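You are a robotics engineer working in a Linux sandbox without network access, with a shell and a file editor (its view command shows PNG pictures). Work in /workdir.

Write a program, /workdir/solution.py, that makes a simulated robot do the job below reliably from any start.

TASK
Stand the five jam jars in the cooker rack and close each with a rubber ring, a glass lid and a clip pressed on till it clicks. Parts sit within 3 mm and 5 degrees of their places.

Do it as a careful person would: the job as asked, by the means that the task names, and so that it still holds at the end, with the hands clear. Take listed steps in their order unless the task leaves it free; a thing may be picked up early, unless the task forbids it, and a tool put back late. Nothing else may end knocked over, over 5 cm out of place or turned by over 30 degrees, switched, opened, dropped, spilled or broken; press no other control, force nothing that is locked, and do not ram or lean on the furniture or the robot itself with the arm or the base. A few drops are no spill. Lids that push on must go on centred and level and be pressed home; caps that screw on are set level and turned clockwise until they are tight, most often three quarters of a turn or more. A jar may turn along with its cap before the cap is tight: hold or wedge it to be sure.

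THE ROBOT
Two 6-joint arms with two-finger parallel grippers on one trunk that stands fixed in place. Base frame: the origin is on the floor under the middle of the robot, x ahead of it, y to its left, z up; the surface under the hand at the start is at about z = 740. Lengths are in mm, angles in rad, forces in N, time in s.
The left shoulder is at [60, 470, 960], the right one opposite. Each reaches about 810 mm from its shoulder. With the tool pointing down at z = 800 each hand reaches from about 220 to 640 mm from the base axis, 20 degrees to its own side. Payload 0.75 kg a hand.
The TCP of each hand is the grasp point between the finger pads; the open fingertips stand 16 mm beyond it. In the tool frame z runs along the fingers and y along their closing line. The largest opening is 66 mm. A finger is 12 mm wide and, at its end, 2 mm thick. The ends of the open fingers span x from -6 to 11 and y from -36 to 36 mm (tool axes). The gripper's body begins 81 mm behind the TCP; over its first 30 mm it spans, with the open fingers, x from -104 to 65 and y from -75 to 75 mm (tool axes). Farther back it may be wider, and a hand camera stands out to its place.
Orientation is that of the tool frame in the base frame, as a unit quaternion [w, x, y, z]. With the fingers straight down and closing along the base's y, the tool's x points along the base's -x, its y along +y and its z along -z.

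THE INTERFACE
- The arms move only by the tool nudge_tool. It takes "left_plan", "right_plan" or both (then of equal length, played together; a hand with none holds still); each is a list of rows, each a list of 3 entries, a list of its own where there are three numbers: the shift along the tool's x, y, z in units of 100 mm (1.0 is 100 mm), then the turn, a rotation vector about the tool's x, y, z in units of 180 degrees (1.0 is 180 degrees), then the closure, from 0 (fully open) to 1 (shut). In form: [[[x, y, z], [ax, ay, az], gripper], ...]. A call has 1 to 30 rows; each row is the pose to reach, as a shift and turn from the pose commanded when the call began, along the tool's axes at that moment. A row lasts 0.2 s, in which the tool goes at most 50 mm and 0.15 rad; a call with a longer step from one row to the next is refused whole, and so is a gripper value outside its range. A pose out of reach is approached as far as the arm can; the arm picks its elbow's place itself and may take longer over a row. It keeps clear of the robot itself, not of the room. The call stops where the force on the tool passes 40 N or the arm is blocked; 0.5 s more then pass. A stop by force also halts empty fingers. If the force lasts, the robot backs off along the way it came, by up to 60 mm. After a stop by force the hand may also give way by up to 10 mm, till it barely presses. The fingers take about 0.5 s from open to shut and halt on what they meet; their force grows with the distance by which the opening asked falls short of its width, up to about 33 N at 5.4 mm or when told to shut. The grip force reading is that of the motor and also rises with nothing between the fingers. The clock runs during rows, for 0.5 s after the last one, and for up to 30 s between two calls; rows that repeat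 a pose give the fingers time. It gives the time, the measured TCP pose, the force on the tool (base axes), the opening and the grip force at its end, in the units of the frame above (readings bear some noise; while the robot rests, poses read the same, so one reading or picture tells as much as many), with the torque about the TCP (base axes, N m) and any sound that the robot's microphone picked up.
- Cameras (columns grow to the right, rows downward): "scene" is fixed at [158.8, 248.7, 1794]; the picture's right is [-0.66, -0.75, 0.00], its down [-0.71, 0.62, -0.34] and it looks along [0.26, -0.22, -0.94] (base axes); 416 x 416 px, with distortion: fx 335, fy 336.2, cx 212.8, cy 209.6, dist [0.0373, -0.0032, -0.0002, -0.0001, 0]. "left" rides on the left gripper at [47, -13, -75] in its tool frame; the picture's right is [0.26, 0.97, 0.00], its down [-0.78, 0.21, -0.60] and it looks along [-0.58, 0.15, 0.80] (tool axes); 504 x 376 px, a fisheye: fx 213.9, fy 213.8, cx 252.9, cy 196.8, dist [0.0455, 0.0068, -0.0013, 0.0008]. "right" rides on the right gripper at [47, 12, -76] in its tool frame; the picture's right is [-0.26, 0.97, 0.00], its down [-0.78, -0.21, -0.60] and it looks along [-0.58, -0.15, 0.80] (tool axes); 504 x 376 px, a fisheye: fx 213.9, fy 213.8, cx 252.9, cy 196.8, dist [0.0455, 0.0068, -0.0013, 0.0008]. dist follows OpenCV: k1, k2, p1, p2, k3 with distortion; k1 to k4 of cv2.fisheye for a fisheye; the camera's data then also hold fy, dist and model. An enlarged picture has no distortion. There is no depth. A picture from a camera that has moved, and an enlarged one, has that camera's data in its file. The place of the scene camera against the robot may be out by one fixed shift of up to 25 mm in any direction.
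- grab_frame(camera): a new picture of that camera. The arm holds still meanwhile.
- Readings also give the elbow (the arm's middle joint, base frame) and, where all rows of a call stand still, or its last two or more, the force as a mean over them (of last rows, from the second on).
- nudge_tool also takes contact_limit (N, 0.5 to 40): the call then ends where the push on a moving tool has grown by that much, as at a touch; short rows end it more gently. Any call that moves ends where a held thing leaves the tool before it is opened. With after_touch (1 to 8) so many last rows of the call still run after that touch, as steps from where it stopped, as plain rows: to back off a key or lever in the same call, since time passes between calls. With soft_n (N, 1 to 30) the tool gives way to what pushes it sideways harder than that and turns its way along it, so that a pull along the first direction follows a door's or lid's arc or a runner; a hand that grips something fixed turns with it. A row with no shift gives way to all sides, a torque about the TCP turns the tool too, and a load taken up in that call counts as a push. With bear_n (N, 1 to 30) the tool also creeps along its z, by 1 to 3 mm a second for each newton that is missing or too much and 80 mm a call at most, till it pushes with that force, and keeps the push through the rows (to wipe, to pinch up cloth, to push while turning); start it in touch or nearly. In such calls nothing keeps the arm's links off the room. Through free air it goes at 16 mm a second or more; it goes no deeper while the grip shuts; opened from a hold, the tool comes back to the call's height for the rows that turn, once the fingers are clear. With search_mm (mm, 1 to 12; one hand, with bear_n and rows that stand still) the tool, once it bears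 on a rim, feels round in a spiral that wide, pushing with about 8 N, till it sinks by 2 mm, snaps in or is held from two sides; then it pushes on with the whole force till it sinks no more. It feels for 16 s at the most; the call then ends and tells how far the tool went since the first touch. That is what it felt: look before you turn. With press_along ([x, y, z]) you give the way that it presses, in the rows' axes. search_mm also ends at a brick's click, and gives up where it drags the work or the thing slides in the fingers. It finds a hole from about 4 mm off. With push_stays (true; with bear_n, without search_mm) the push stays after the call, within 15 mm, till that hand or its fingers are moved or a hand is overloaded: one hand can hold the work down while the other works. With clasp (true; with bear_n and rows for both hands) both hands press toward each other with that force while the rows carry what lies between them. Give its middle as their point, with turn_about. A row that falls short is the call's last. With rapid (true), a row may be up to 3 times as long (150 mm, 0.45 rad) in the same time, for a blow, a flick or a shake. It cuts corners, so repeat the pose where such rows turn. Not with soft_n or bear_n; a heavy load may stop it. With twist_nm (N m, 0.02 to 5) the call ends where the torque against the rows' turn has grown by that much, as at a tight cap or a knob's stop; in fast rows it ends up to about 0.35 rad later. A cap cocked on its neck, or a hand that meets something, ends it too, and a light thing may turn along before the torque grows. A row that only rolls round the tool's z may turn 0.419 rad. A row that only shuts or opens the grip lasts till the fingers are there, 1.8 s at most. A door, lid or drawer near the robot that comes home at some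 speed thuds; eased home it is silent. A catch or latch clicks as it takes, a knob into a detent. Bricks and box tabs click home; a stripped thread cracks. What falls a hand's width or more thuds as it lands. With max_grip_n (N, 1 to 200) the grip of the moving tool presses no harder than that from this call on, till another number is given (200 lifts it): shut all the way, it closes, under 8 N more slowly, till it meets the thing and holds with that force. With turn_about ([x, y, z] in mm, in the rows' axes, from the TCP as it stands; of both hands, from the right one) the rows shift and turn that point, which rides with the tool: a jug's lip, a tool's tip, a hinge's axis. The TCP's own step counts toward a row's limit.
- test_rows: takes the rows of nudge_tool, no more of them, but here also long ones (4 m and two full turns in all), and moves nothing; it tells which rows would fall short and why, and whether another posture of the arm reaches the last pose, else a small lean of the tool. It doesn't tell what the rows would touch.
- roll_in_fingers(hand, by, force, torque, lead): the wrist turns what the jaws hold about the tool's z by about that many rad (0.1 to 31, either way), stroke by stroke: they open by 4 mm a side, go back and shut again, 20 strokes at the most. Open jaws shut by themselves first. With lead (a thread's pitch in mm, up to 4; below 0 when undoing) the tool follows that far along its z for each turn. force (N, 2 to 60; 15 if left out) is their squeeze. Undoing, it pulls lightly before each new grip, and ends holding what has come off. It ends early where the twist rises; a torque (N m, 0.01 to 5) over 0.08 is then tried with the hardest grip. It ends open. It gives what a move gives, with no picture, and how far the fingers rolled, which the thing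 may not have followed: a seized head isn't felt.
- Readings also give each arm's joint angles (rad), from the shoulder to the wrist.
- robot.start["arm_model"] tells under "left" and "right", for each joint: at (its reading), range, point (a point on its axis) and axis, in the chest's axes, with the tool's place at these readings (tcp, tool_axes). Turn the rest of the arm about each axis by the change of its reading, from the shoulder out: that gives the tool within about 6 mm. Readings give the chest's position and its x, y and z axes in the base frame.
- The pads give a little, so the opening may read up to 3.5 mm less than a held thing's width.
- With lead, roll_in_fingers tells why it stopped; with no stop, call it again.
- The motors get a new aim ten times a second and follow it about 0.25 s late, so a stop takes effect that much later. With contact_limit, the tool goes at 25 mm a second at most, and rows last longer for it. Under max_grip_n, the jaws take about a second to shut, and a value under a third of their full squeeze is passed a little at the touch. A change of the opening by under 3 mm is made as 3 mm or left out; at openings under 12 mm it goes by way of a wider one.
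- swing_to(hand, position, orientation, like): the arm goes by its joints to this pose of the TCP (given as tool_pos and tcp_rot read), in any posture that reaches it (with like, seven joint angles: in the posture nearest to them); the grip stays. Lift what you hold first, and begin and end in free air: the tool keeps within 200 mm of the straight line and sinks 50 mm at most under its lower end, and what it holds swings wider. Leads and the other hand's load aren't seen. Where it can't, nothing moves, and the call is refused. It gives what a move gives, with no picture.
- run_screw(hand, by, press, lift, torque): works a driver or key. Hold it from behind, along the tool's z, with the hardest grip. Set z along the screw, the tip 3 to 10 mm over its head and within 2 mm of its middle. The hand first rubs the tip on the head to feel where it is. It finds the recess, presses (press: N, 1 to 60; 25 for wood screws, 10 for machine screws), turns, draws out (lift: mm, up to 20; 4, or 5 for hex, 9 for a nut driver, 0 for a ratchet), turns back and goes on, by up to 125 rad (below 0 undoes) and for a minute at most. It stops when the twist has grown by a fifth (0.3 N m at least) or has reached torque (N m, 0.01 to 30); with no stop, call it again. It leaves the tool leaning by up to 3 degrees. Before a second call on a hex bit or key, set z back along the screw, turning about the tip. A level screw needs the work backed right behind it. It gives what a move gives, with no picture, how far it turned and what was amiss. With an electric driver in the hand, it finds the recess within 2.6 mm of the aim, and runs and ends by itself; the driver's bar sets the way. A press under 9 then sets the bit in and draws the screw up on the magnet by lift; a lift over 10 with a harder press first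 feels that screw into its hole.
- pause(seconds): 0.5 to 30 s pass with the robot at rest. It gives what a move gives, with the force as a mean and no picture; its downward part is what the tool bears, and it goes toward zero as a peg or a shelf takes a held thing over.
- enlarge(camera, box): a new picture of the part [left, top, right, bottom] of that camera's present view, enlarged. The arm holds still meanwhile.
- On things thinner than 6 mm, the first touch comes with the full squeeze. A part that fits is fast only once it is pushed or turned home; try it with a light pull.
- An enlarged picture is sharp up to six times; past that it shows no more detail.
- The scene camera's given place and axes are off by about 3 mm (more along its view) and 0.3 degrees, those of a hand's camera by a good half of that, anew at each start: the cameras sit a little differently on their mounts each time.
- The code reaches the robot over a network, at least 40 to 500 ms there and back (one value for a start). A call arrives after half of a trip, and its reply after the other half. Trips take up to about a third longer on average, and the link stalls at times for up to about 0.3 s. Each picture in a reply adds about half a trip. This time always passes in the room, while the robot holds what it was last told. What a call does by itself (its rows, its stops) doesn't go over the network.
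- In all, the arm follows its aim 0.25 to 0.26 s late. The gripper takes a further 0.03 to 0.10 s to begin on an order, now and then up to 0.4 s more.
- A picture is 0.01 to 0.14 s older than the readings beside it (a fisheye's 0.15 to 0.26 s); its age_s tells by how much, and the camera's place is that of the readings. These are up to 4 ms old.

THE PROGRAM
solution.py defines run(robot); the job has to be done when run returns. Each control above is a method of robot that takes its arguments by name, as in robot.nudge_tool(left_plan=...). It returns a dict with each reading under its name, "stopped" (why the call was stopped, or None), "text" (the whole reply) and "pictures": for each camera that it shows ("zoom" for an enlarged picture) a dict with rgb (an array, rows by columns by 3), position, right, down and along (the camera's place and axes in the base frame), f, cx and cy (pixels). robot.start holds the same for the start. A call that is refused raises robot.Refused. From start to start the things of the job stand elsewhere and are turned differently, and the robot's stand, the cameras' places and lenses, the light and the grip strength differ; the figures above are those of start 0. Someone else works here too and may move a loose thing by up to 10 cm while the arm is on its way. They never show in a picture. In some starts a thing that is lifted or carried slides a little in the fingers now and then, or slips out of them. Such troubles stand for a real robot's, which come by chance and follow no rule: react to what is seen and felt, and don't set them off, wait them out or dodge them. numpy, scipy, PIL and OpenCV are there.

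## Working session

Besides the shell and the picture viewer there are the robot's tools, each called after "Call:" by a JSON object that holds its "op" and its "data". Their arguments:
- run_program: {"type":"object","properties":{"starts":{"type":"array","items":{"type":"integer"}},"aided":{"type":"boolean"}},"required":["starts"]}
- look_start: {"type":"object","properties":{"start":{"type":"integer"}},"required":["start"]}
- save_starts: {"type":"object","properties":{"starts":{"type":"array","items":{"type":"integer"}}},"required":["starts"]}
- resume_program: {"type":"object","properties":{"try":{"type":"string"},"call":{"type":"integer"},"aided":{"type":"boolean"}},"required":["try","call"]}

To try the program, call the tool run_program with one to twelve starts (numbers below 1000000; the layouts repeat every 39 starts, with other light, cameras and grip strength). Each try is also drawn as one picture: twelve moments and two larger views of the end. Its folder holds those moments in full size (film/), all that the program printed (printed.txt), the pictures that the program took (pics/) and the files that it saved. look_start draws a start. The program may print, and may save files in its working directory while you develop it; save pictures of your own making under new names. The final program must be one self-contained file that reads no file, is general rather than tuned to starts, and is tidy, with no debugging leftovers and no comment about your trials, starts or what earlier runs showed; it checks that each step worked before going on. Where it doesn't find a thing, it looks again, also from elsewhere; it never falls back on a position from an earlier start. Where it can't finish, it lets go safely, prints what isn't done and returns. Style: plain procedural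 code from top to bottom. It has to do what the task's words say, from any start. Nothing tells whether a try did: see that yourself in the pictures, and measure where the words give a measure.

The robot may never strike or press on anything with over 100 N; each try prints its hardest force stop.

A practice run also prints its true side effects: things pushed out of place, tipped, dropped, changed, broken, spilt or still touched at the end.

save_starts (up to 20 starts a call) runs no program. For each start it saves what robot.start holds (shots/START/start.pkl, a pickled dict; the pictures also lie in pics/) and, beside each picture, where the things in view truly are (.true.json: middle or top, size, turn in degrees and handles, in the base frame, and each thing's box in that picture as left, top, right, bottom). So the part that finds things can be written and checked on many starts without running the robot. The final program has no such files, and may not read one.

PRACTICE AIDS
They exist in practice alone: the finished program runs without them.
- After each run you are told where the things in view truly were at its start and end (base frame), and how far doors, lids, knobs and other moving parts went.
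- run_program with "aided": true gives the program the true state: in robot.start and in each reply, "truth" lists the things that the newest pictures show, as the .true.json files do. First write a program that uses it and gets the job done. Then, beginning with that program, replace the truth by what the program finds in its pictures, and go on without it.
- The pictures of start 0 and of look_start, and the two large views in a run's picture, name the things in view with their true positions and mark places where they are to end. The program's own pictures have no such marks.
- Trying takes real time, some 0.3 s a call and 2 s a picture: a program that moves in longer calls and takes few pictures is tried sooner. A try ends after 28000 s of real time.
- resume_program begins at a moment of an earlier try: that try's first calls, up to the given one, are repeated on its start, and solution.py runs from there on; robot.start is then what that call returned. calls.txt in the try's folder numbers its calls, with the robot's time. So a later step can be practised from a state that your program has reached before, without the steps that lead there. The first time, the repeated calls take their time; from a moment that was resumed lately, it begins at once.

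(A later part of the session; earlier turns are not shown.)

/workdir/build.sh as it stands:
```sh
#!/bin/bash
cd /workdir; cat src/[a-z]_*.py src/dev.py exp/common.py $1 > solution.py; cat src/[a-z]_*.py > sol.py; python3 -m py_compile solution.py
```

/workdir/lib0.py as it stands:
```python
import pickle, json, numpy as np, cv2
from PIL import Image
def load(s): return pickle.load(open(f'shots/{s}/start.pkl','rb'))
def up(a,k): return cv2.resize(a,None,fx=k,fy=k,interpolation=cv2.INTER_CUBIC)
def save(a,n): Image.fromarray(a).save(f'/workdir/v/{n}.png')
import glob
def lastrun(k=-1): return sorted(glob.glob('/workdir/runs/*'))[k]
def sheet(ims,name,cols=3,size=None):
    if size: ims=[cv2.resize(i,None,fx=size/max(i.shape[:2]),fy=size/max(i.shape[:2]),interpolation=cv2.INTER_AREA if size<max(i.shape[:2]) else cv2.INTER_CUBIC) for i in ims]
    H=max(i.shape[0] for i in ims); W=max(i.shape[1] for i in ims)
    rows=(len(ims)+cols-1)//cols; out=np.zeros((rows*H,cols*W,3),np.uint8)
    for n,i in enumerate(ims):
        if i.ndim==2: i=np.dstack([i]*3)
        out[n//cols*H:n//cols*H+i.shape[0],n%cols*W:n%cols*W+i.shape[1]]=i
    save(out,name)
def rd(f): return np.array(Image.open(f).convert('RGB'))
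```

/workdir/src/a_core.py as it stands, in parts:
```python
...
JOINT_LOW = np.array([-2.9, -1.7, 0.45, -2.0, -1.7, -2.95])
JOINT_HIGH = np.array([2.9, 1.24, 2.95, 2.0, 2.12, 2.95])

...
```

```bash
cd /workdir; cat src/e_plan.py src/f_job.py; cat src/dev.py exp/e8.py exp/e2.py
```

```text
# ---------------------------------------------------------------- choosing a hand, a hold and a way

YAWS = np.radians(np.arange(0, 360, 15))
SUMS = (np.arange(24)[:, None] + np.arange(24)) % 24
LEANS = ((8, 0.3), (20, 0.0), (32, 0.2), (43, 0.6), (53, 1.5))
TIP_HEIGHT = {"jar": 48.0, "ring": -1.5, "lid": 2.0, "clip": 7.0}
FINGERTIP = np.array([[-1.35, 0, 16], [9, 0, 16]])
HOVER = 45.0
RELAY_COST = 3.0
LEVEL = 0 * UP, np.eye(3)
ASTRIDE = np.array([7.0, 0, 0]), rot_y(-np.pi / 2)


def tips_at(point, axes):
    """The tool pose with these axes whose fingertips stand on both sides of a point and reach down to its height."""
    place = point - axes @ [3.85 - 4.1 * np.clip(axes[2, 0] / 0.48, -1, 1), 0, 16]
    return place + (point[2] - placed((place, axes), FINGERTIP)[:, 2].min()) * UP, axes


def holds_of(kind):
    """Ways to hold a part, as (tool pose in its frame, opening beforehand, cost).

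    A lying clip is taken across its legs to be stood on a jar, and pinched by its wall to be moved on the table.
    """
    if kind != "clip":
        return [(tips_at(TIP_HEIGHT[kind] * UP, aim(0.0, np.radians(lean))), 66, cost) for lean, cost in LEANS]
    axes = aim(0.0, np.radians(-40))
    holds = [((np.array([-6.0, 0, 6]) - axes @ FINGERTIP.mean(0), axes), 66, 0.0)]
    for a, b in ((CLIP_LINE[k], CLIP_LINE[k + 1]) for k in (2, 4, 5, 6, 8)):
        for azimuth in heading(b - a) + np.array([0, np.pi]):
            holds += [(tips_at(at_height((a + b) / 2, TIP_HEIGHT[kind]), aim(azimuth, np.radians(lean))), 18, cost + 0.3) for lean, cost in LEANS[1:]]
    return holds


def reach_cost(hand, poses):
    """How awkward it is for the arm to come down to each pose; infinite where it cannot."""
    q = joints_to_reach(hand, poses, rounds=2)
    margin = joint_margin(q) - 0.03
    for higher in (raised(poses, HOVER), overhead(hand, poses)):
        there = joints_to_reach(hand, higher, q, rounds=2)
        margin = np.where((joint_margin(there) > 0) & (abs(there - q)[[3, 5]].max(0) < 0.9), margin, -1)
    return np.where(margin > 0, 3 * np.exp(-margin / 0.08) + 0.3 * q[3] ** 2 + 0.03 * q[5] ** 2, np.inf)


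def strain(kind, frames, cylinders, count=None):
    """Costs by hand, hold and frame of having the tool at a part that lies in each of these frames."""
    costs = []
    for hold, gap, cost in holds_of(kind)[:count]:
        poses = composed(frames, hold)
        room = clearance(poses, hand_points(gap), cylinders) - 2
        costs.append([np.where(room > 0, cost + 4 * np.exp(-room / 5), np.inf) + reach_cost(hand, poses) for hand in SIDE])
    return np.swapaxes(costs, 0, 1)


def turned_round(pose, frame=LEVEL):
    """A frame at each yaw about a pose's upright."""
    return composed(composed(pose, (0 * UP, rot_z(YAWS))), frame)


def seat_of(kind, stack):
    """The frames, by yaw, that a part may have on a stack."""
    return turned_round((at_height(stack["place"], SEAT[kind]), np.eye(3)), ASTRIDE if kind == "clip" else LEVEL)


def tab_cost(angle):
    """The cost of fingers or legs that stand square to this angle from a ring's tab."""
    gap = np.degrees(np.arcsin(abs(np.cos(angle))))
    return np.where(gap < 32, np.inf, 0.5 * (gap < 48))


def seat_costs(kind, stack):
    """Costs by hand, hold, the hold's turn about the part, and yaw of putting a part on a stack."""
    if kind == "clip":
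        costs = np.full((2, len(holds_of(kind)), 24), np.inf)
        costs[:, :1] = strain(kind, seat_of(kind, stack), obstacles(stack), 1)
        return costs[..., SUMS] + tab_cost(YAWS - stack["tab"])
    costs = strain(kind, seat_of(kind, stack), obstacles(stack))[..., SUMS]
    if kind == "ring":
        for_clip = strain("clip", seat_of("clip", stack), obstacles(stack), 1)[:, 0, SUMS] + tab_cost(YAWS)[:, None]
        for_clip = np.minimum(for_clip.min(1), 8).sum(0)
        costs += for_clip - for_clip.min()
    return costs


def turn_costs(kind):
    """The cost of each turn of a hold about the part: none for glass, a ring has its tab, a clip allows no turn."""
    return {"ring": tab_cost(YAWS), "clip": np.where(YAWS == 0, 0, np.inf)}.get(kind, 0 * YAWS)


def free_spots():
    """Places on the bare table near the robot, well clear of everything."""
    spots, cylinders = CELLS[::4, ::4][MAP["room"][::4, ::4] > 44], obstacles()
    spots = spots[((apart(spots[:, None], cylinders) - cylinders[:, 2]).min(1) > 46) & (spots[:, 0] < 520) & (abs(spots[:, 1]) < 420)]
    chosen = []
    for place in sorted(spots, key=lambda place: abs(place[1]) + 0.5 * abs(place[0] - 330)):
        if all(apart(place, other) > 25 + len(chosen) for other in chosen):
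            chosen.append(place)
    return chosen


def cheapest(kind, parts, picks, ends):
    """The cheapest move of one of the parts to one of the ends, each given as (costs, frames, stack)."""
    totals = np.array(picks)[:, None] + np.array([costs.min(-1) for costs, _, _ in ends]) + turn_costs(kind)
    p, e, h, f, o = np.unravel_index(totals.argmin(), totals.shape)
    costs, frames, stack = ends[e]
    hold, gap, _ = holds_of(kind)[f]
    y = costs[h, f, o].argmin()
    return dict(cost=totals.min(), part=parts[p], kind=kind, hand=list(SIDE)[h], gap=gap, stack=stack,
                hold=composed((0 * UP, rot_z(YAWS[o])), hold), end=(frames[0][y], frames[1][y]))


def plan_move(parts, stack, directly=True):
    """The next move that brings one of the parts to a stack: directly, or to a free spot from where that goes well."""
    kind = parts[0]["kind"]
    picks = [strain(kind, turned_round(part["pose"]), obstacles(part)) for part in parts]
    seat = seat_costs(kind, stack)
    ends = [(seat if directly else seat + np.inf, seat_of(kind, stack), stack)]
    if seat.min() < np.inf and cheapest(kind, parts, picks, ends)["cost"] > RELAY_COST + 1:
        onward = (seat.min(-1) + turn_costs(kind))[..., None]
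        for place in free_spots():
            frames = turned_round((place, np.eye(3)))
            costs = strain(kind, frames, obstacles())[..., SUMS]
            worth = np.minimum((costs + onward).min((0, 1, 2)), seat.min() + 10)
            ends.append((costs + worth + RELAY_COST, frames, None))
    move = cheapest(kind, parts, picks, ends)
    return move if move["cost"] < np.inf else None


def in_the_racks_lee(part):
    """Whether a part will be much harder to take once the rack is full."""
    rack = obstacles()[:3 + len(STACKS)]
    full = np.vstack([rack, [(*stack["place"][:2], 30, STACK_TOP[-1]) for stack in STACKS]])
    now, later = ((strain(part["kind"], turned_round(part["pose"]), cylinders) + turn_costs(part["kind"])).min() for cylinders in (rack, full))
    return later > now + RELAY_COST


# ---------------------------------------------------------------- taking and putting

UNDER = {"jar": "socket", "ring": "jar", "lid": "ring", "clip": "lid"}
GRIP = {"jar": 0, "ring": 53.5, "lid": 0, "clip": 0}
WIDTH = {"jar": 55, "ring": 53.5, "lid": 55, "clip": 61}
ENTRY = {"jar": 19, "ring": 9, "lid": 8, "clip": 29}
STIFFNESS = np.array([330, 330, 330, 100, 140, 40])


def lowest_tip(pose):
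    return placed(pose, FINGERTIP)[:, 2].min()


def angle_between(a, b):
    return np.linalg.norm(turn_vector(a[1] @ b[1].T))


def sight(robot, hand, part):
    """The pose of a loose part from close by, or None if it is not at about its place."""
    kind, (place, axes) = part["kind"], part["pose"]
    view = look(robot, hand, np.vstack([circle(place, 56), circle(place + HEIGHT[kind] * UP, 56)]), 2)
    for _, pose in spot(view, kind, place, 22, 1):
        pose, quality = fit_outline(view, outline_of(kind), pose, [1.5, 1.5, 2, 0, 0, 0.03 * (kind == "clip")], kind == "clip")
        note(view, "sight", kind, pose, quality, part["pose"])
        if quality > 0.55:
            return pose if kind == "clip" else (kind == "ring" and tab_turned(view, pose)) or (pose[0], axes)
    return None


def in_hand(view, kind, held):
    """A held part's pose in the tool frame as the picture shows it, or None if it does not show."""
    tool = tool_of(view, view["hand"])
    spread = [4, 3, 4, 0.12, 0.15, 0.1] if kind == "clip" else [4, 4, 4, 0.12, 0.12, 0]
    pose, quality = fit_outline(view, solid_outline(kind), composed(tool, held), spread)
    note(view, "held", kind, pose, quality, composed(tool, held))
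    return composed(inverted(tool), pose) if quality > 0.55 else None


def let_go(robot, hand, gap=66):
    """Open the fingers and lift them clear."""
    set_gap(robot, hand, gap)
    ARM[hand]["load"] = np.zeros((0, 3))
    if true_pose(hand)[0][2] < OVERHEAD - 30:
        follow(robot, hand, [raised(true_pose(hand), 35)], 10)


def take(robot, move):
    """Pick a part up; gives its pose in the tool frame, or None."""
    hand, kind, part, arm = move["hand"], move["kind"], move["part"], ARM[move["hand"]]
    make_way_for(robot, hand)
    if abs(arm["gap"] - move["gap"]) > 2:
        set_gap(robot, hand, move["gap"])
    planned = composed(part["pose"], move["hold"])
    if not travel(robot, hand, raised(planned, HOVER), joints_to_reach(hand, planned)):
        return None
    pose = sight(robot, hand, part)
    if pose is None:
        forget(part)
        return None
    part["pose"], goal = pose, composed(pose, move["hold"])
    if apart(goal[0], planned[0]) > 10 or angle_between(goal, planned) > 0.25:
        return None
    entry = pose[0][2] + min(HEIGHT[kind], FLANGE) + 3 - lowest_tip(goal)
    if not lower(robot, hand, raised(goal, -1.0 * (lowest_tip(goal) < TABLE + 1)), entry, FINGERTIP.mean(0)):
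        let_go(robot, hand, move["gap"])
        return None
    set_gap(robot, hand, GRIP[kind])
    say("grip", kind, arm["gap"], "miss", true_pose(hand)[0] - goal[0], "F", arm["force"])
    held = composed(inverted(true_pose(hand)), pose)
    if abs(arm["gap"] - (WIDTH[kind] if move["gap"] > 60 else 0)) < 3 and follow(robot, hand, [raised(true_pose(hand), 32)], 8):
        held = in_hand(look(robot, hand, placed(composed(true_pose(hand), held), outline_of(kind)[0]), 22), kind, held)
        if held is not None:
            forget(part)
            arm["load"] = placed(held, circle(0 * UP, 34, 8))
            return held
    follow(robot, hand, [raised(goal, 2)], 8, touching=True)
    let_go(robot, hand, move["gap"])
    return None


def press(robot, hand, point):
    """Push straight down through a point of the tool, harder and harder till something snaps; then ease off."""
    arm = ARM[hand]
    heights = composed(tool_at(hand, arm["q"][:, None] + 1e-4 * np.eye(6, 7), arm["faults"]), (point, np.eye(3)))[0][:, 2]
    torques = (heights[6] - heights[:6]) / 0.1
    start = joints_for(hand, arm["sent"], arm["q"])
    p0 = true_pose(hand)
    for force in range(6, 44, 4):
        if any("snap" in sound or "click" in sound for sound in HEARD):
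            break
        if send(robot, hand, [tool_at(hand, start + force * torques / STIFFNESS)] * 3)["stopped"]:
            break
        say("press", force, "F", arm["force"], "moved", true_pose(hand)[0] - p0[0], np.degrees(angle_between(p0, true_pose(hand))), HEARD)
    rest = tool_at(hand, arm["q"] + lag_for(hand, arm["q"], 0))
    send(robot, hand, [blend(arm["sent"], rest, part) for part in (0.35, 0.7, 1, 1)])
    return any("snap" in sound or "click" in sound for sound in HEARD)


def put(robot, move, held):
    """Bring a held part to its end and let go there; gives the pose in which it was left, or None."""
    hand, kind, stack, end = move["hand"], move["kind"], move["stack"], move["end"]
    entry = ENTRY[kind] if stack else 6
    goal = composed(end, inverted(held))
    if not travel(robot, hand, raised(goal, entry + 27), joints_to_reach(hand, goal)):
        return None
    points = placed(composed(true_pose(hand), held), outline_of(kind)[0])
    if stack:
        below = at_height(stack["place"], SEAT[UNDER[kind]]), np.eye(3)
        points = np.vstack([points, placed(below, outline_of(UNDER[kind])[0])])
    view = look(robot, hand, points, 20)
    held = in_hand(view, kind, held)
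    if held is None:
        return None
    if stack:
        seen, quality = fit_outline(view, outline_of(UNDER[kind]), below, [5, 5, 2, 0, 0, 0])
        note(view, "under", UNDER[kind], seen, quality, below)
        if quality < 0.4:
            return None
        end = end[0] + seen[0] - below[0], end[1]
    goal = composed(end, inverted(held))
    goal = raised(goal, max(0, end[0][2] - lowest_tip(goal)) * (kind == "ring") - 1.0)
    HEARD.clear()
    point = placed(held, [-15, 0, 7]) if kind == "clip" else held[0]
    down = lower(robot, hand, goal, entry, point)
    say("down", down, "miss", placed(true_pose(hand), point) - placed(goal, point), "F", ARM[hand]["force"])
    if not down:
        return None
    if stack and kind == "clip" and not press(robot, hand, point):
        return None
    let_go(robot, hand, move["gap"])
    view = look(robot, hand, placed(end, solid_outline(kind)[0]), 22)
    pose, quality = fit_outline(view, solid_outline(kind), end, [3, 3, 3, 0.1, 0.1, 0.1 * (kind == "clip")])
    note(view, "left", kind, pose, quality, end)
    return pose


def carry_out(robot, move):
    kind, stack = move["kind"], move["stack"]
    TAG[0] = kind
    say("MOVE", kind, move["hand"], round(np.degrees(np.arcsin(-move["hold"][1][2, 0]))), move["gap"], move["cost"], move["part"]["pose"][0], "->", move["end"][0], "seat" if stack else "relay")
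    held = take(robot, move)
    if held is None:
        say("TAKE FAILED")
        return
    pose = put(robot, move, held)
    if pose is None:
        raise RuntimeError("put failed")
    if stack:
        stack["done"] += 1
        if kind == "jar":
            stack["place"] = at_height(pose[0], PLATE)
        if kind == "ring":
            stack["tab"] = heading(pose[1][:, 0])
    else:
        PARTS.append(dict(kind=kind, pose=(at_height(pose[0], TABLE), rot_z(heading(pose[1][:, 0]))), quality=1.0))


def fill_rack(robot):
    for part in PARTS[:]:
        move = plan_move([part], STACKS[-1], directly=False) if STACKS[0]["done"] == 0 and in_the_racks_lee(part) else None
        if move is not None:
            carry_out(robot, move)
    for level, kind in enumerate(KINDS):
        for stack in STACKS:
            for _ in range(6):
                parts = [part for part in PARTS if part["kind"] == kind]
                if stack["done"] != level or not parts:
                    break
                move = plan_move(parts, stack)
                if move is None:
                    say("NO MOVE")
                    break
                carry_out(robot, move)
        keep()


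# ---- development only
import pickle, sys, time, traceback
np.set_printoptions(precision=1, suppress=True, linewidth=220)
LOG=[]; OUT=open('out.txt','w'); NCALL=[0]
def say(*a):
    print(f'[{NCALL[0]}]',*[round(float(x),2) if isinstance(x,(float,np.floating)) else x for x in a],file=OUT); OUT.flush()
class Spy:
    def __init__(s,r): s.r=r; s.start=r.start; s.Refused=r.Refused; s.truth=r.start.get('truth')
    def __getattr__(s,n):
        f=getattr(s.r,n)
        def g(**kw):
            rep=f(**kw); NCALL[0]+=1
            if 'left_tool_pos' in rep and n!='enlarge': LOG.append(dict(n=n,call=NCALL[0],hands=[h for h in SIDE if h+'_plan' in kw or kw.get('hand')==h],rep={k:v for k,v in rep.items() if k not in ('pictures','truth','text')}))
            if 'truth' in rep: s.truth=rep['truth']
            if rep.get('stopped'): say('STOP',rep['stopped'][:200])
            for l in rep['text'].split('\n'):
                if any(w in l for w in ('sound','click','thud','heard','short','reach','slid','left the')): say('TEXT',l[:200])
            return rep
        return g
_send=send
def send(robot,hand,poses,closures=None,**o):
    n=len(LOG); r=_send(robot,hand,poses,closures,**o); LOG[-1]['cmd']=[joints_for(hand,p,ARM[hand]['q']) for p in poses]; LOG[-1]['hand']=hand; LOG[-1]['q']=ARM[hand]['q']; LOG[-1]['tag']=TAG[0]; return r
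def keep(name='state'):
    A={h:dict(a,views=[]) for h,a in ARM.items()}
    pickle.dump((A,RACK,PARTS,STACKS,MAP,NCALL[0]),open(f'{name}_{NCALL[0]}.pkl','wb')); say('kept',name)
def restore(robot,path):
    a,r,p,st,m,n=pickle.load(open(path,'rb')); ARM.update(a); RACK.update(r); NCALL[0]=n; PARTS[:]=p; STACKS[:]=st; MAP.update(m)
VIEWS=[]
_look=look
def look(robot,hand,points,margin=8):
    v=_look(robot,hand,points,margin); v['call']=NCALL[0]; v['tag']=TAG[0]; v['mount']=ARM[hand]['mount']; v['gap']=ARM[hand]['gap']; v['rack']=dict(RACK); v['tool']=tool_of(v,hand); VIEWS.append(v); return v
TAG=['']
def truth(robot,name): return [t for t in robot.start['truth'] if t['name']==name]
def run(robot):
    robot=Spy(robot); t0=time.time()
    try: main(robot)
    except Exception: say(traceback.format_exc()); print('EXC')
    say('real',time.time()-t0,'cpu',time.process_time())
    pickle.dump(VIEWS,open('views.pkl','wb')); pickle.dump(LOG,open('log.pkl','wb'))
def note(view,what,kind,pose,quality,expected):
    view.setdefault('fits',[]).append((kind,pose)); say(' ',what,kind,round(quality,2),pose[0]-expected[0],'deg',np.degrees(turn_vector(pose[1]@expected[1].T)))
def resume(robot,run):
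    import glob
    f=sorted(glob.glob(f'/workdir/runs/{run}/state_*.pkl'),key=lambda f:int(f.split('_')[-1][:-4]))
    for p in f:
        a=pickle.load(open(p,'rb'))[0]
        if all(np.linalg.norm(a[h]['read'][0]-robot.start[h+'_tool_pos'])<4 for h in SIDE): restore(robot,p); return say('resumed',p)
    raise RuntimeError('no state')
def main(robot):
    resume(robot,'018_start*'); drop_false_parts(); STACKS.sort(key=lambda s:-s['place'][0]); [s.update(tab=0.) for s in STACKS]
    fill_rack(robot); park(robot,'left'); park(robot,'right')
def main(robot):
    set_up_arms(robot); park(robot,'right'); park(robot,'left')
    TAG[0]='find'; first=find_rack(robot); say(first,RACK)
    for h in (first,'left' if first=='right' else 'right'):
        TAG[0]='cal'; calibrate(robot,h); say(h,len(ARM[h]['located']),np.abs([ (tool_at(h,q,ARM[h]['faults'])[0]-s[0]) for q,s in ARM[h]['located']]).max(0), ARM[h]['faults'][0,:3],ARM[h]['faults'][0,5]*57)
        park(robot,h); TAG[0]='finger'; f=ARM[h]['faults'][6,:3].copy(); ok=measure_fingers(robot,h); say('fingers',ok,f,ARM[h]['faults'][6,:3]-f)
    say('handles',find_handles(ARM['left']['views']+ARM['right']['views']))
    STACKS[:]=[dict(place=p,done=0) for p in on_rack(SOCKETS)]
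    TAG[0]='survey'; survey(robot,patches()); map_large_things(); park(robot,'right')
    say([missing(k) for k in KINDS]); 
    for k in KINDS: say(k,[(p['pose'][0].round(),round(p['quality'],2)) for p in PARTS if p['kind']==k])
    keep()
```

```bash
cd /workdir; sed -i 's/JOINT_HIGH = np.array(\[2.9, 1.24,/JOINT_HIGH = np.array([2.9, 1.22,/' src/a_core.py; ./build.sh exp/e8.py; cat show.py t15.py t14.py; ls runs | tail -20
```

```text
import pickle,sys
from sol import *
from lib0 import *
run=lastrun() if len(sys.argv)<3 or sys.argv[2]=='-' else 'runs/'+sys.argv[2]
V=pickle.load(open(run+'/views.pkl','rb')); ims=[]
sel=eval('V['+sys.argv[1]+']') if len(sys.argv)>1 else V
for v in sel:
    im=v['rgb'].copy()
    for kind,pose in v.get('fits',[]):
        for p in project(v,placed(pose,solid_outline(kind)[0][::5])): cv2.circle(im,tuple(np.int32(np.clip(p,-9,999).round())),1,(0,0,255),-1)
    cv2.putText(im,f"{v['call']} {v['tag']}",(5,22),0,.7,(255,255,0),2); ims.append(im)
sheet(ims,'a',int(sys.argv[3]) if len(sys.argv)>3 else 5,int(sys.argv[4]) if len(sys.argv)>4 else 380)
import pickle,sys,glob,time
from sol import *
from t14 import state
def show(m):
    t=composed(m['end'],m['hold']); return f"{m['hand'][0].upper()}{np.degrees(np.arcsin(-m['hold'][1][2,0])):.0f}{'p' if m['gap']<60 else ''}:{m['cost']:.1f}"+('' if m['stack'] else f">({m['end'][0][0]:.0f},{m['end'][0][1]:.0f})")
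for d in sys.argv[1:]:
    state('runs/'+d); drop_false_parts(); print(d,len(free_spots())); STACKS.sort(key=lambda s:-s['place'][0]); [st.update(tab=0) for st in STACKS]
    for p in PARTS:
        if in_the_racks_lee(p): m=plan_move([p],STACKS[-1],False); print('   lee',p['kind'],p['pose'][0],m and show(m)); p['pose']=m['end'] if m else p['pose']
    for kind in KINDS:
        out=[]; t=time.time()
        for st in STACKS:
            for _ in range(3):
                m=plan_move([p for p in PARTS if p['kind']==kind],st)
                if m is None: out.append('NONE'); break
                out.append(show(m))
                if m['stack']:
                    forget(m['part']); st['done']+=1
                    if kind=='ring': st['tab']=heading(m['end'][1][:,0])
                    break
                m['part']['pose']=m['end']
            out.append('|'); st.setdefault('tab',0)
        print('  ',kind,' '.join(out),f'{time.time()-t:.0f}s',flush=True)
import pickle,sys,glob
from sol import *
from lib0 import *
from t12 import plan_picture
def state(d,k=0):
    a,r,p,st,m,n=pickle.load(open(sorted(glob.glob(d+'/state_*.pkl'),key=lambda f:int(f.split('_')[-1][:-4]))[k],'rb')); ARM.update(a); RACK.update(r); PARTS[:]=p; STACKS[:]=st; MAP.update(m); return n
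if __name__=='__main__':
  ims=[]
  for d in sys.argv[1:]:
    d='runs/'+d; state(d); ims.append(plan_picture([v for v in pickle.load(open(d+'/views.pkl','rb')) if v['tag']=='survey']))
    print(d,[(p['kind'],p['pose'][0].round(),round(p['quality'],2)) for p in PARTS if p['quality']<.75])
  sheet(ims,'a',2)
011_start19
011_start3
011_start6
011_start9
012_start6
013_start6
014_start6
015_start6
016_start6
017_start6
018_start0
018_start1
018_start2
018_start3
018_start4
018_start5
018_start6
018_start7
018_start8
018_start9
```

Call:
{"op": "resume_program", "data": {"try": "018_start6", "call": 140}}

```text
start 6: the program ran to its end; ended at 890 s after 465 calls; force stops 0; side effects: none; picture: runs/019_start6/film.png
truly, at the start (base frame, mm): cooker rack middle [467.0, 19.0, 761.0], turned -89.0 degrees; jam jar middle [480.0, 485.0, 773.0], turned -49.0 degrees; rubber ring middle [605.0, -162.0, 761.0], turned -68.0 degrees; glass lid middle [317.0, -168.0, 745.0], turned -137.0 degrees; jam jar middle [751.0, 328.0, 773.0], turned 145.0 degrees; rubber ring middle [609.0, -244.0, 761.0], turned -123.0 degrees; glass lid middle [430.0, -230.0, 745.0], turned -112.0 degrees; jam jar middle [555.0, 235.0, 773.0], turned 65.0 degrees; rubber ring middle [612.0, -333.0, 761.0], turned -83.0 degrees; glass lid middle [390.0, -327.0, 745.0], turned -131.0 degrees; jam jar middle [322.0, 236.0, 773.0], turned 9.0 degrees; rubber ring middle [528.0, -210.0, 761.0], turned -48.0 degrees; glass lid middle [310.0, -1.0, 745.0], turned 179.0 degrees; jam jar middle [444.0, 232.0, 773.0], turned 167.0 degrees; rubber ring middle [531.0, -292.0, 761.0], turned -103.0 degrees; glass lid middle [288.0, -338.0, 745.0], turned -141.0 degrees
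truly, at the end (base frame, mm): cooker rack middle [467.0, 18.0, 761.0], turned -89.0 degrees; jam jar middle [493.0, -55.0, 781.0], turned 161.0 degrees; rubber ring middle [598.0, -159.0, 762.0], turned -62.0 degrees; glass lid middle [317.0, -168.0, 745.0], turned -137.0 degrees; jam jar middle [406.0, 60.0, 781.0], turned 146.0 degrees; rubber ring middle [618.0, -247.0, 762.0], turned -110.0 degrees; glass lid middle [430.0, -230.0, 745.0], turned -112.0 degrees; jam jar middle [546.0, 18.0, 781.0], turned 5.0 degrees; rubber ring middle [613.0, -337.0, 763.0], turned -77.0 degrees; glass lid middle [390.0, -327.0, 745.0], turned -131.0 degrees; jam jar middle [408.0, -29.0, 781.0], turned -78.0 degrees; rubber ring middle [526.0, -215.0, 761.0], turned -47.0 degrees; glass lid middle [310.0, -1.0, 745.0], turned 179.0 degrees; jam jar middle [492.0, 90.0, 781.0], turned 122.0 degrees; rubber ring middle [526.0, -298.0, 763.0], turned -114.0 degrees; glass lid middle [288.0, -338.0, 745.0], turned -141.0 degrees
```

```bash
cd /workdir; cut -c1-190 runs/019_start6/out.txt | head -90
```

```text
[140] resumed /workdir/runs/018_start6/state_140.pkl
[140] MOVE jar left 32 66 0.73 [528.4 241.4 740. ] -> [530.2  25.7 748. ] seat
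[144]   sight jar 0.84 [-0.1 -0.5 -0.3] deg [0. 0. 0.]
[150] grip jar 54.9 miss [-0.4  0.3 -1. ] F [-1.8  0.9  2. ]
[152]   held jar 0.78 [-1.  -0.1  0.2] deg [-0.5  0.4  0. ]
[157]   held jar 0.85 [ 0.2 -0.  -0.3] deg [ 0.1 -0.   0. ]
[157]   under socket 0.73 [ 2.1 -0.8 -3.7] deg [0. 0. 0.]
[162] down True miss [ 0.4 -0.2  4.7] F [-6.8  5.8  5.1]
[165]   left jar 0.75 [-0.2  0.3  2.9] deg [ 0.1  0.4 -0. ]
[165] MOVE jar left 32 66 1.43 [438.1 485.4 740. ] -> [482.9 -50.1 748. ] seat
[170]   sight jar 0.88 [ 0.3 -0.5 -0.4] deg [0. 0. 0.]
[176] grip jar 54.9 miss [-0.3  0.3  0.2] F [0.2 0.1 2.6]
[178]   held jar 0.88 [-0.2 -0.4  0. ] deg [-0.2 -0.1 -0. ]
[185]   held jar 0.89 [-0.   0.2  0.1] deg [ 0.2 -0.1 -0. ]
[185]   under socket 0.69 [ 1.8 -0.8 -2.6] deg [0. 0. 0.]
[191] down True miss [ 0.3 -1.1  3.6] F [-1.5  2.2  3.1]
[194]   left jar 0.76 [ 0.  -1.   2.4] deg [0.1 0.6 0. ]
[194] MOVE jar left 20 66 0.14 [418.5 231.5 740. ] -> [472.8  94.1 748. ] seat
[199]   sight jar 0.79 [-0.1  0.1 -0.1] deg [0. 0. 0.]
[205] grip jar 54.6 miss [-0.6 -0.1 -1. ] F [-0.2  0.4  3.9]
[207]   held jar 0.87 [-1.  -0.5  0.4] deg [-0.3  0.5  0. ]
[212]   held jar 0.82 [-0.2  0.1 -0.1] deg [0.  0.3 0. ]
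[212]   under socket 0.82 [ 2.1 -1.4 -3.4] deg [0. 0. 0.]
[217] down True miss [ 0.  -0.3  4.5] F [-3.7  4.2  6.4]
[220]   left jar 0.59 [-0.9  0.8 -0.6] deg [-1.7 -6.5  0. ]
[220] MOVE jar left 20 66 0.21 [297.7 227.8 740. ] -> [396.2 -28.5 748. ] seat
[225]   sight jar 0.8 [-0.5  0.  -0. ] deg [0. 0. 0.]
[232] grip jar 54.9 miss [ 0.7 -0.6  0.3] F [ 0.  -0.6  2.5]
[234]   held jar 0.85 [ 0.2 -0.3  0.5] deg [ 0.3  0.4 -0. ]
[239]   held jar 0.91 [-0.5 -0.1 -0.3] deg [-0.2  0.3  0. ]
[239]   under socket 0.82 [ 1.4 -1.6 -3. ] deg [0. 0. 0.]
[246] down True miss [ 0.6 -1.1  4.6] F [-2.6  2.1  5.9]
[249]   left jar 0.57 [-1.3  1.1 -2.7] deg [ 0.8 -0.7  0. ]
[249] MOVE jar left 43 66 2.3 [717.1 346.6 740. ] -> [389.9  60.6 748. ] seat
[254]   sight jar 0.86 [ 1.1 -0.8 -1. ] deg [0. 0. 0.]
[260] grip jar 54.9 miss [ 1.8 -0.9  2.3] F [-2.8  0.8  0.9]
[262]   held jar 0.72 [ 1.5 -1.1 -0.2] deg [-0.3 -0.4  0. ]
[269]   held jar 0.86 [ 0.4 -0.  -1.6] deg [-0.1  0.5 -0. ]
[269]   under socket 0.7 [ 1.8  0.  -3.1] deg [0. 0. 0.]
[275] down True miss [ 1.  -2.4  3.5] F [-2.8  3.9  5.1]
[278]   left jar 0.88 [-1.1 -2.3  2.9] deg [0.1 0.4 0. ]
[278] kept state
[278] MOVE ring right 32 66 2.32 [ 605.7 -149.5  760. ] -> [532.1  25.2 808. ] seat
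[285]   sight ring 0.96 [ 0.7 -0.5 -0.3] deg [  0.   0. 151.]
[290] grip ring 52.9 miss [2.2 1.  2.2] F [-2.6 -1.3  2. ]
[292]   held ring 0.35 [ 2.2 -0.5  1.9] deg [0.9 8.  0.1]
[295] TAKE FAILED
[295] MOVE ring right 32 66 2.37 [ 606.4 -149.9  759.7] -> [532.1  25.2 808. ] seat
[300] TAKE FAILED
[300] MOVE ring right 32 66 2.42 [ 624.4 -321.1  760. ] -> [532.1  25.2 808. ] seat
[305]   sight ring 0.96 [-0.4 -0.2 -0.8] deg [  0.   0. 165.]
[305] TAKE FAILED
[305] MOVE ring right 32 66 2.46 [ 540.6 -286.4  760. ] -> [532.1  25.2 808. ] seat
[310]   sight ring 0.96 [ 0.7 -0.4 -0.6] deg [  -0.   -0. -171.]
[317] grip ring 55.2 miss [-0.3  0.2 -2.4] F [-0.  -0.1  1.6]
[318] STOP stopped in row 4 (right hand): the held thing left the tool; the commanded pose is now the measured one
[318] TEXT stopped in row 4 (right hand): the held thing left the tool; the commanded pose is now the measured one
[321] TAKE FAILED
[321] MOVE ring right 32 66 2.48 [ 614.  -235.8  760. ] -> [532.1  25.2 808. ] seat
[326]   sight ring 0.96 [ 0.7 -0.  -0.4] deg [  -0.   -0. -151.]
[331] grip ring 54.9 miss [1.9 0.6 1.4] F [-2.8 -1.6  1.5]
[332] STOP stopped in row 4 (right hand): the held thing left the tool; the commanded pose is now the measured one
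[332] TEXT stopped in row 4 (right hand): the held thing left the tool; the commanded pose is now the measured one
[335] TAKE FAILED
[335] MOVE ring right 32 66 2.52 [ 531.2 -201.7  760. ] -> [532.1  25.2 808. ] seat
[340]   sight ring 0.97 [ 0.7  0.8 -0.2] deg [  0.   0. 133.]
[340] TAKE FAILED
[340] MOVE ring right 20 66 1.45 [ 531.9 -200.9  759.8] -> [484.7 -51.9 808. ] seat
[345]   sight ring 0.96 [ 0.1 -0.3 -0.1] deg [  0.   0. 107.]
[345] TAKE FAILED
[345] MOVE ring right 20 66 1.48 [ 532.  -201.2  759.6] -> [484.7 -51.9 808. ] seat
[350]   sight ring 0.96 [-0.1  0.1 -0.5] deg [  0.   0. 149.]
[356] STOP stopped in row 3 (right hand): the held thing left the tool; the commanded pose is now the measured one
[356] TEXT stopped in row 3 (right hand): the held thing left the tool; the commanded pose is now the measured one
[356] grip ring 53.2 miss [-0.   0.4 -0.1] F [-1.4 -1.   2.7]
[358]   held ring 0.35 [ 4.2  1.4 -0.8] deg [-6.5  4.4  0.2]
[361] TAKE FAILED
[361] MOVE ring right 20 66 1.59 [ 541.3 -286.8  759.4] -> [484.7 -51.9 808. ] seat
[366]   sight ring 0.96 [-0.2  0.8 -0.4] deg [  -0.   -0. -175.]
[372] grip ring 54.9 miss [ 0.2  0.7 -0.5] F [-2.3 -1.3  1.8]
[373] STOP stopped in row 4 (right hand): the held thing left the tool; the commanded pose is now the measured one
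[373] TEXT stopped in row 4 (right hand): the held thing left the tool; the commanded pose is now the measured one
[376] TAKE FAILED
[376] MOVE ring right 20 66 1.6 [ 531.9 -201.2  759.2] -> [484.7 -51.9 808. ] seat
[381]   sight ring 0.65 [ 3.7  2.8 -1.6] deg [  0.   0. 137.]
[389] grip ring 54.9 miss [ 0.6 -0.5 -0.6] F [-1.7 -1.3  1.3]
[390] STOP stopped in row 5 (right hand): the held thing left the tool; the commanded pose is now the measured one
[390] TEXT stopped in row 5 (right hand): the held thing left the tool; the commanded pose is now the measured one
[393] TAKE FAILED
[393] MOVE ring right 20 66 1.6 [ 624.  -321.3  759.2] -> [484.7 -51.9 808. ] seat
```

View /workdir/runs/019_start6/film.png

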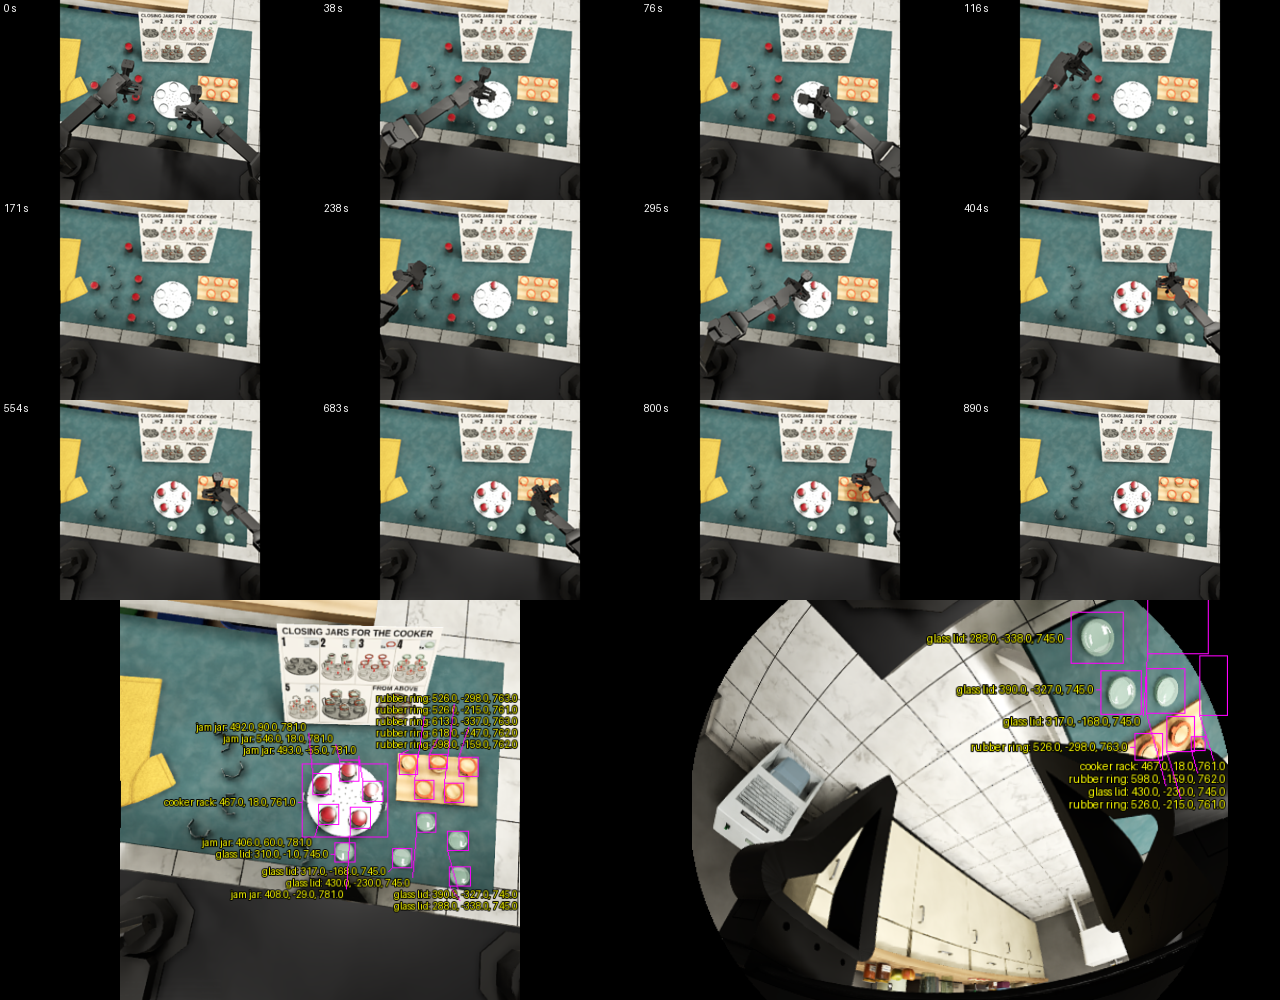

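```bash
cd /workdir; python3 show.py 0:30 - 6 330; grep -n -i "ring" exp/e*.py src_old1/*.py | grep -i -E "gap|grip" | head -20
```

```text
(no output)
```

View /workdir/v/a.png

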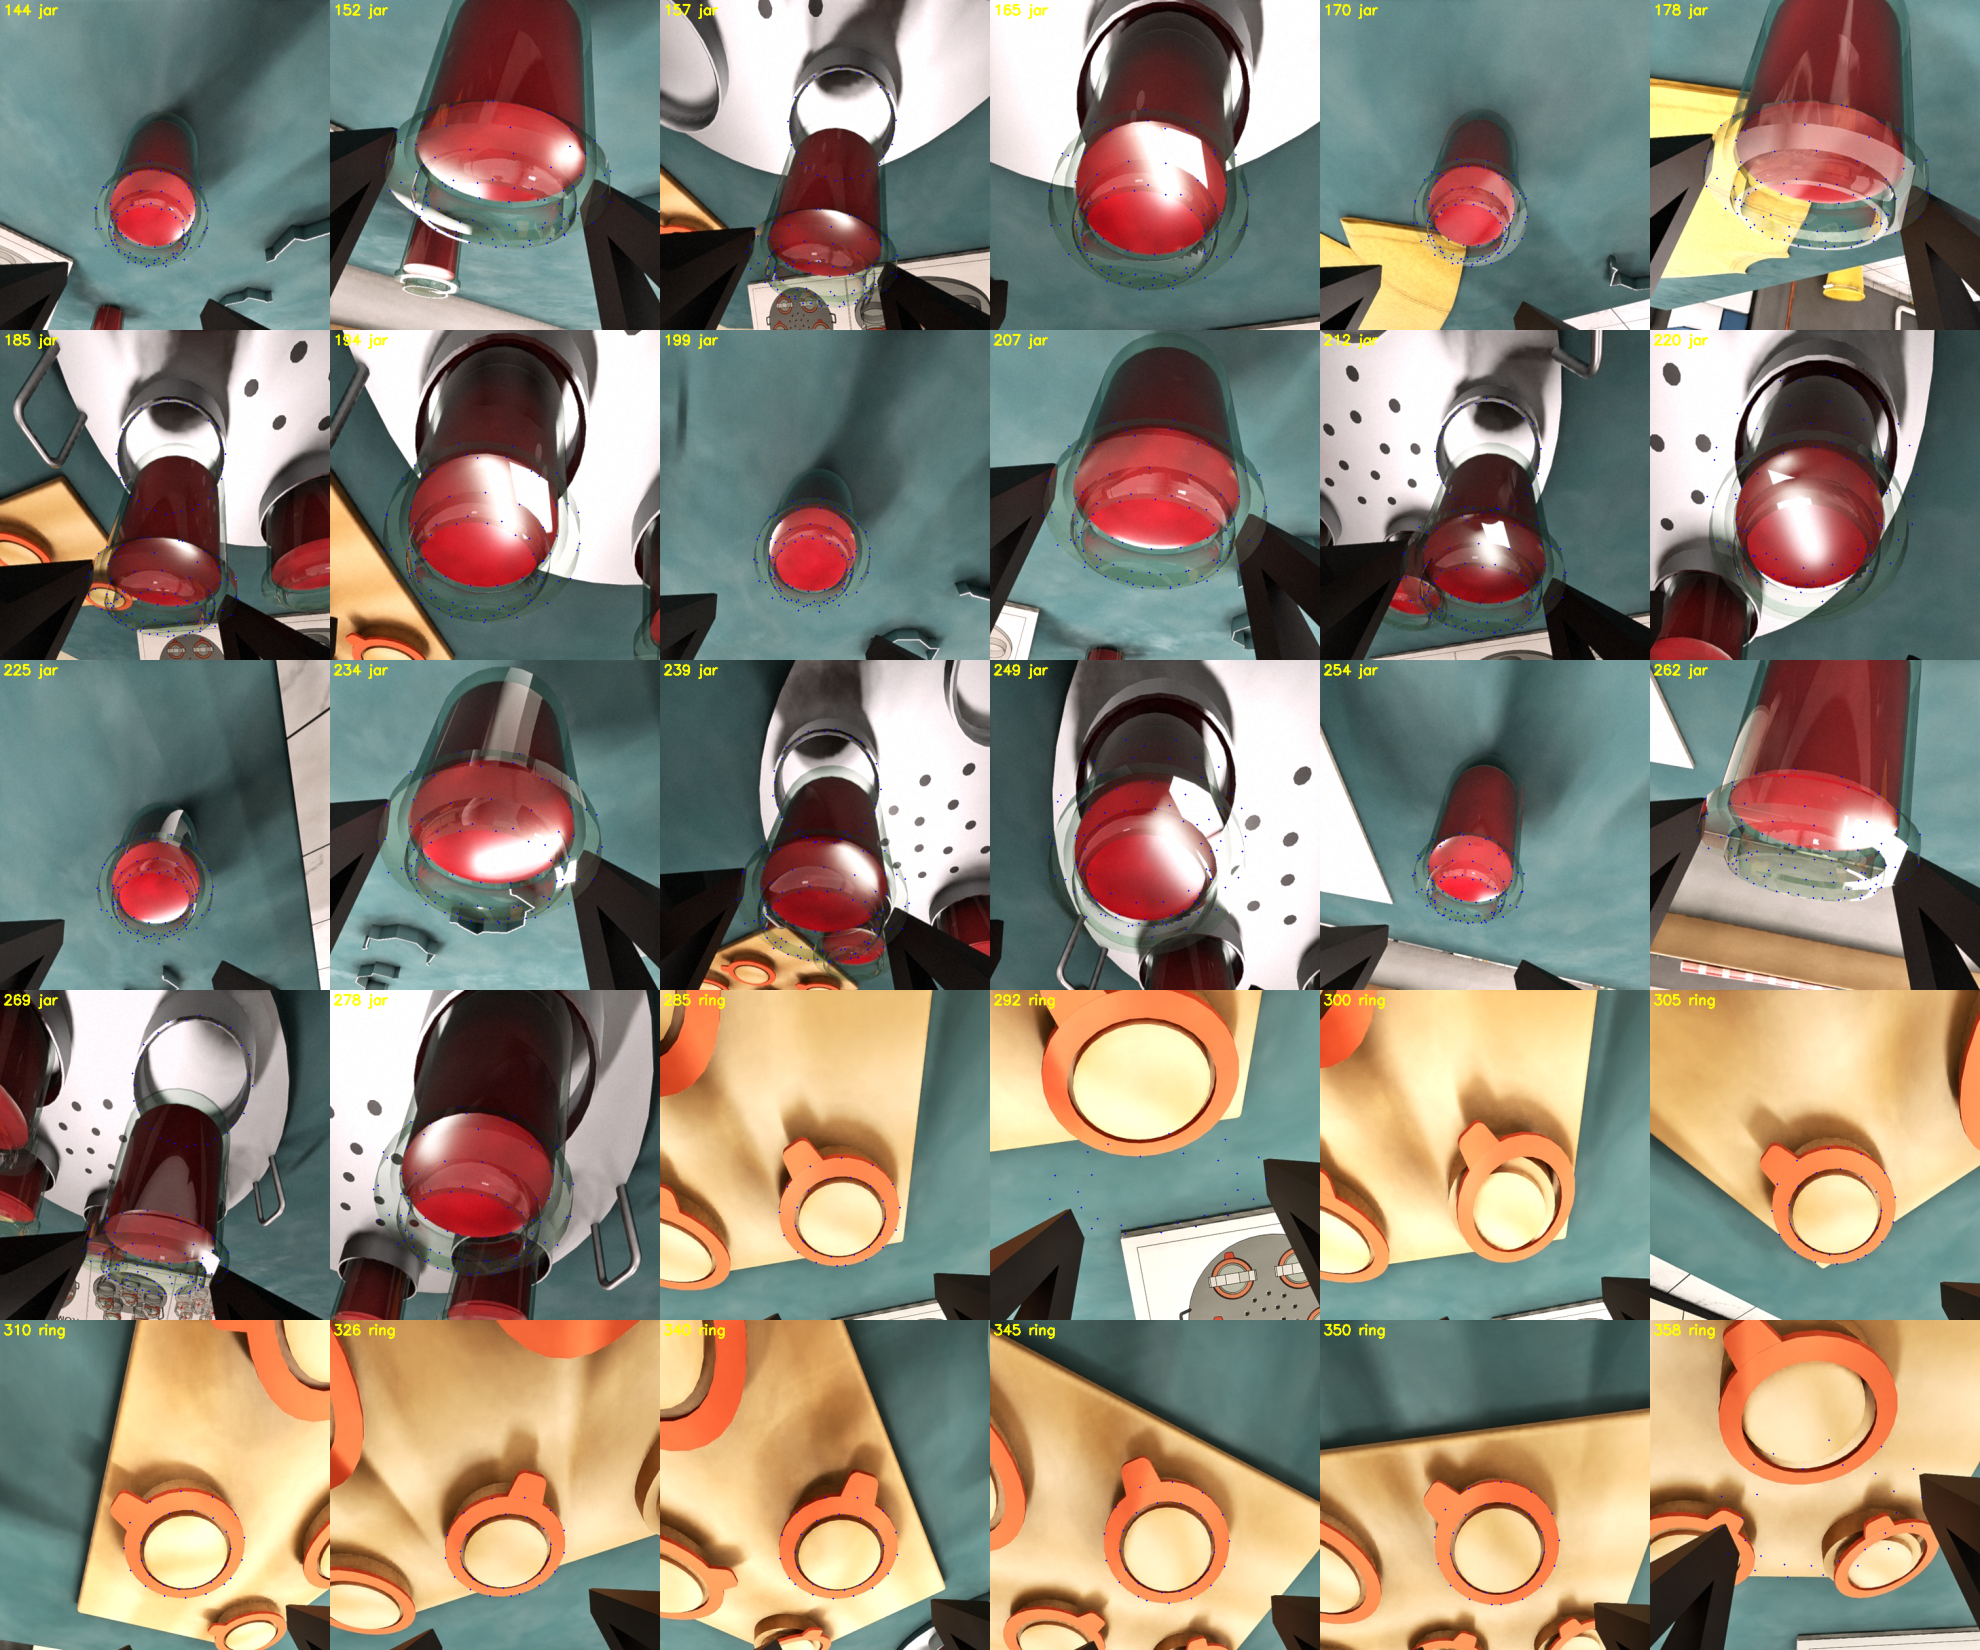

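```bash
cd /workdir; ls runs | head -40 | tr '\n' ' '; echo; ls runs/019_start6; grep -l "ring" runs/*/out.txt runs/*/printed.txt | head -20; sed -n 1,200p runs/019_start6/calls.txt | tail -5
```

```text
002_start1 003_start6 004_start6 005_start6 006_start6 007_start2 008_start3 008_start6 009_start6 010_start6 011_start0 011_start1 011_start16 011_start17 011_start19 011_start3 011_start6 011_start9 012_start6 013_start6 014_start6 015_start6 016_start6 017_start6 018_start0 018_start1 018_start2 018_start3 018_start4 018_start5 018_start6 018_start7 018_start8 018_start9 019_start6 
calls.txt
film
film.png
log.pkl
out.txt
pics
printed.txt
solution.py
state_278.pkl
state_602.pkl
views.pkl
runs/010_start6/out.txt
runs/012_start6/out.txt
runs/018_start0/out.txt
runs/018_start1/out.txt
runs/018_start2/out.txt
runs/018_start3/out.txt
runs/018_start4/out.txt
runs/018_start5/out.txt
runs/018_start6/out.txt
runs/018_start7/out.txt
runs/018_start8/out.txt
runs/018_start9/out.txt
runs/019_start6/out.txt
runs/004_start6/printed.txt
196 271.1 s swing_to
197 272.1 s nudge_tool
198 273.8 s nudge_tool
199 274.1 s enlarge
200 276.0 s nudge_tool
```

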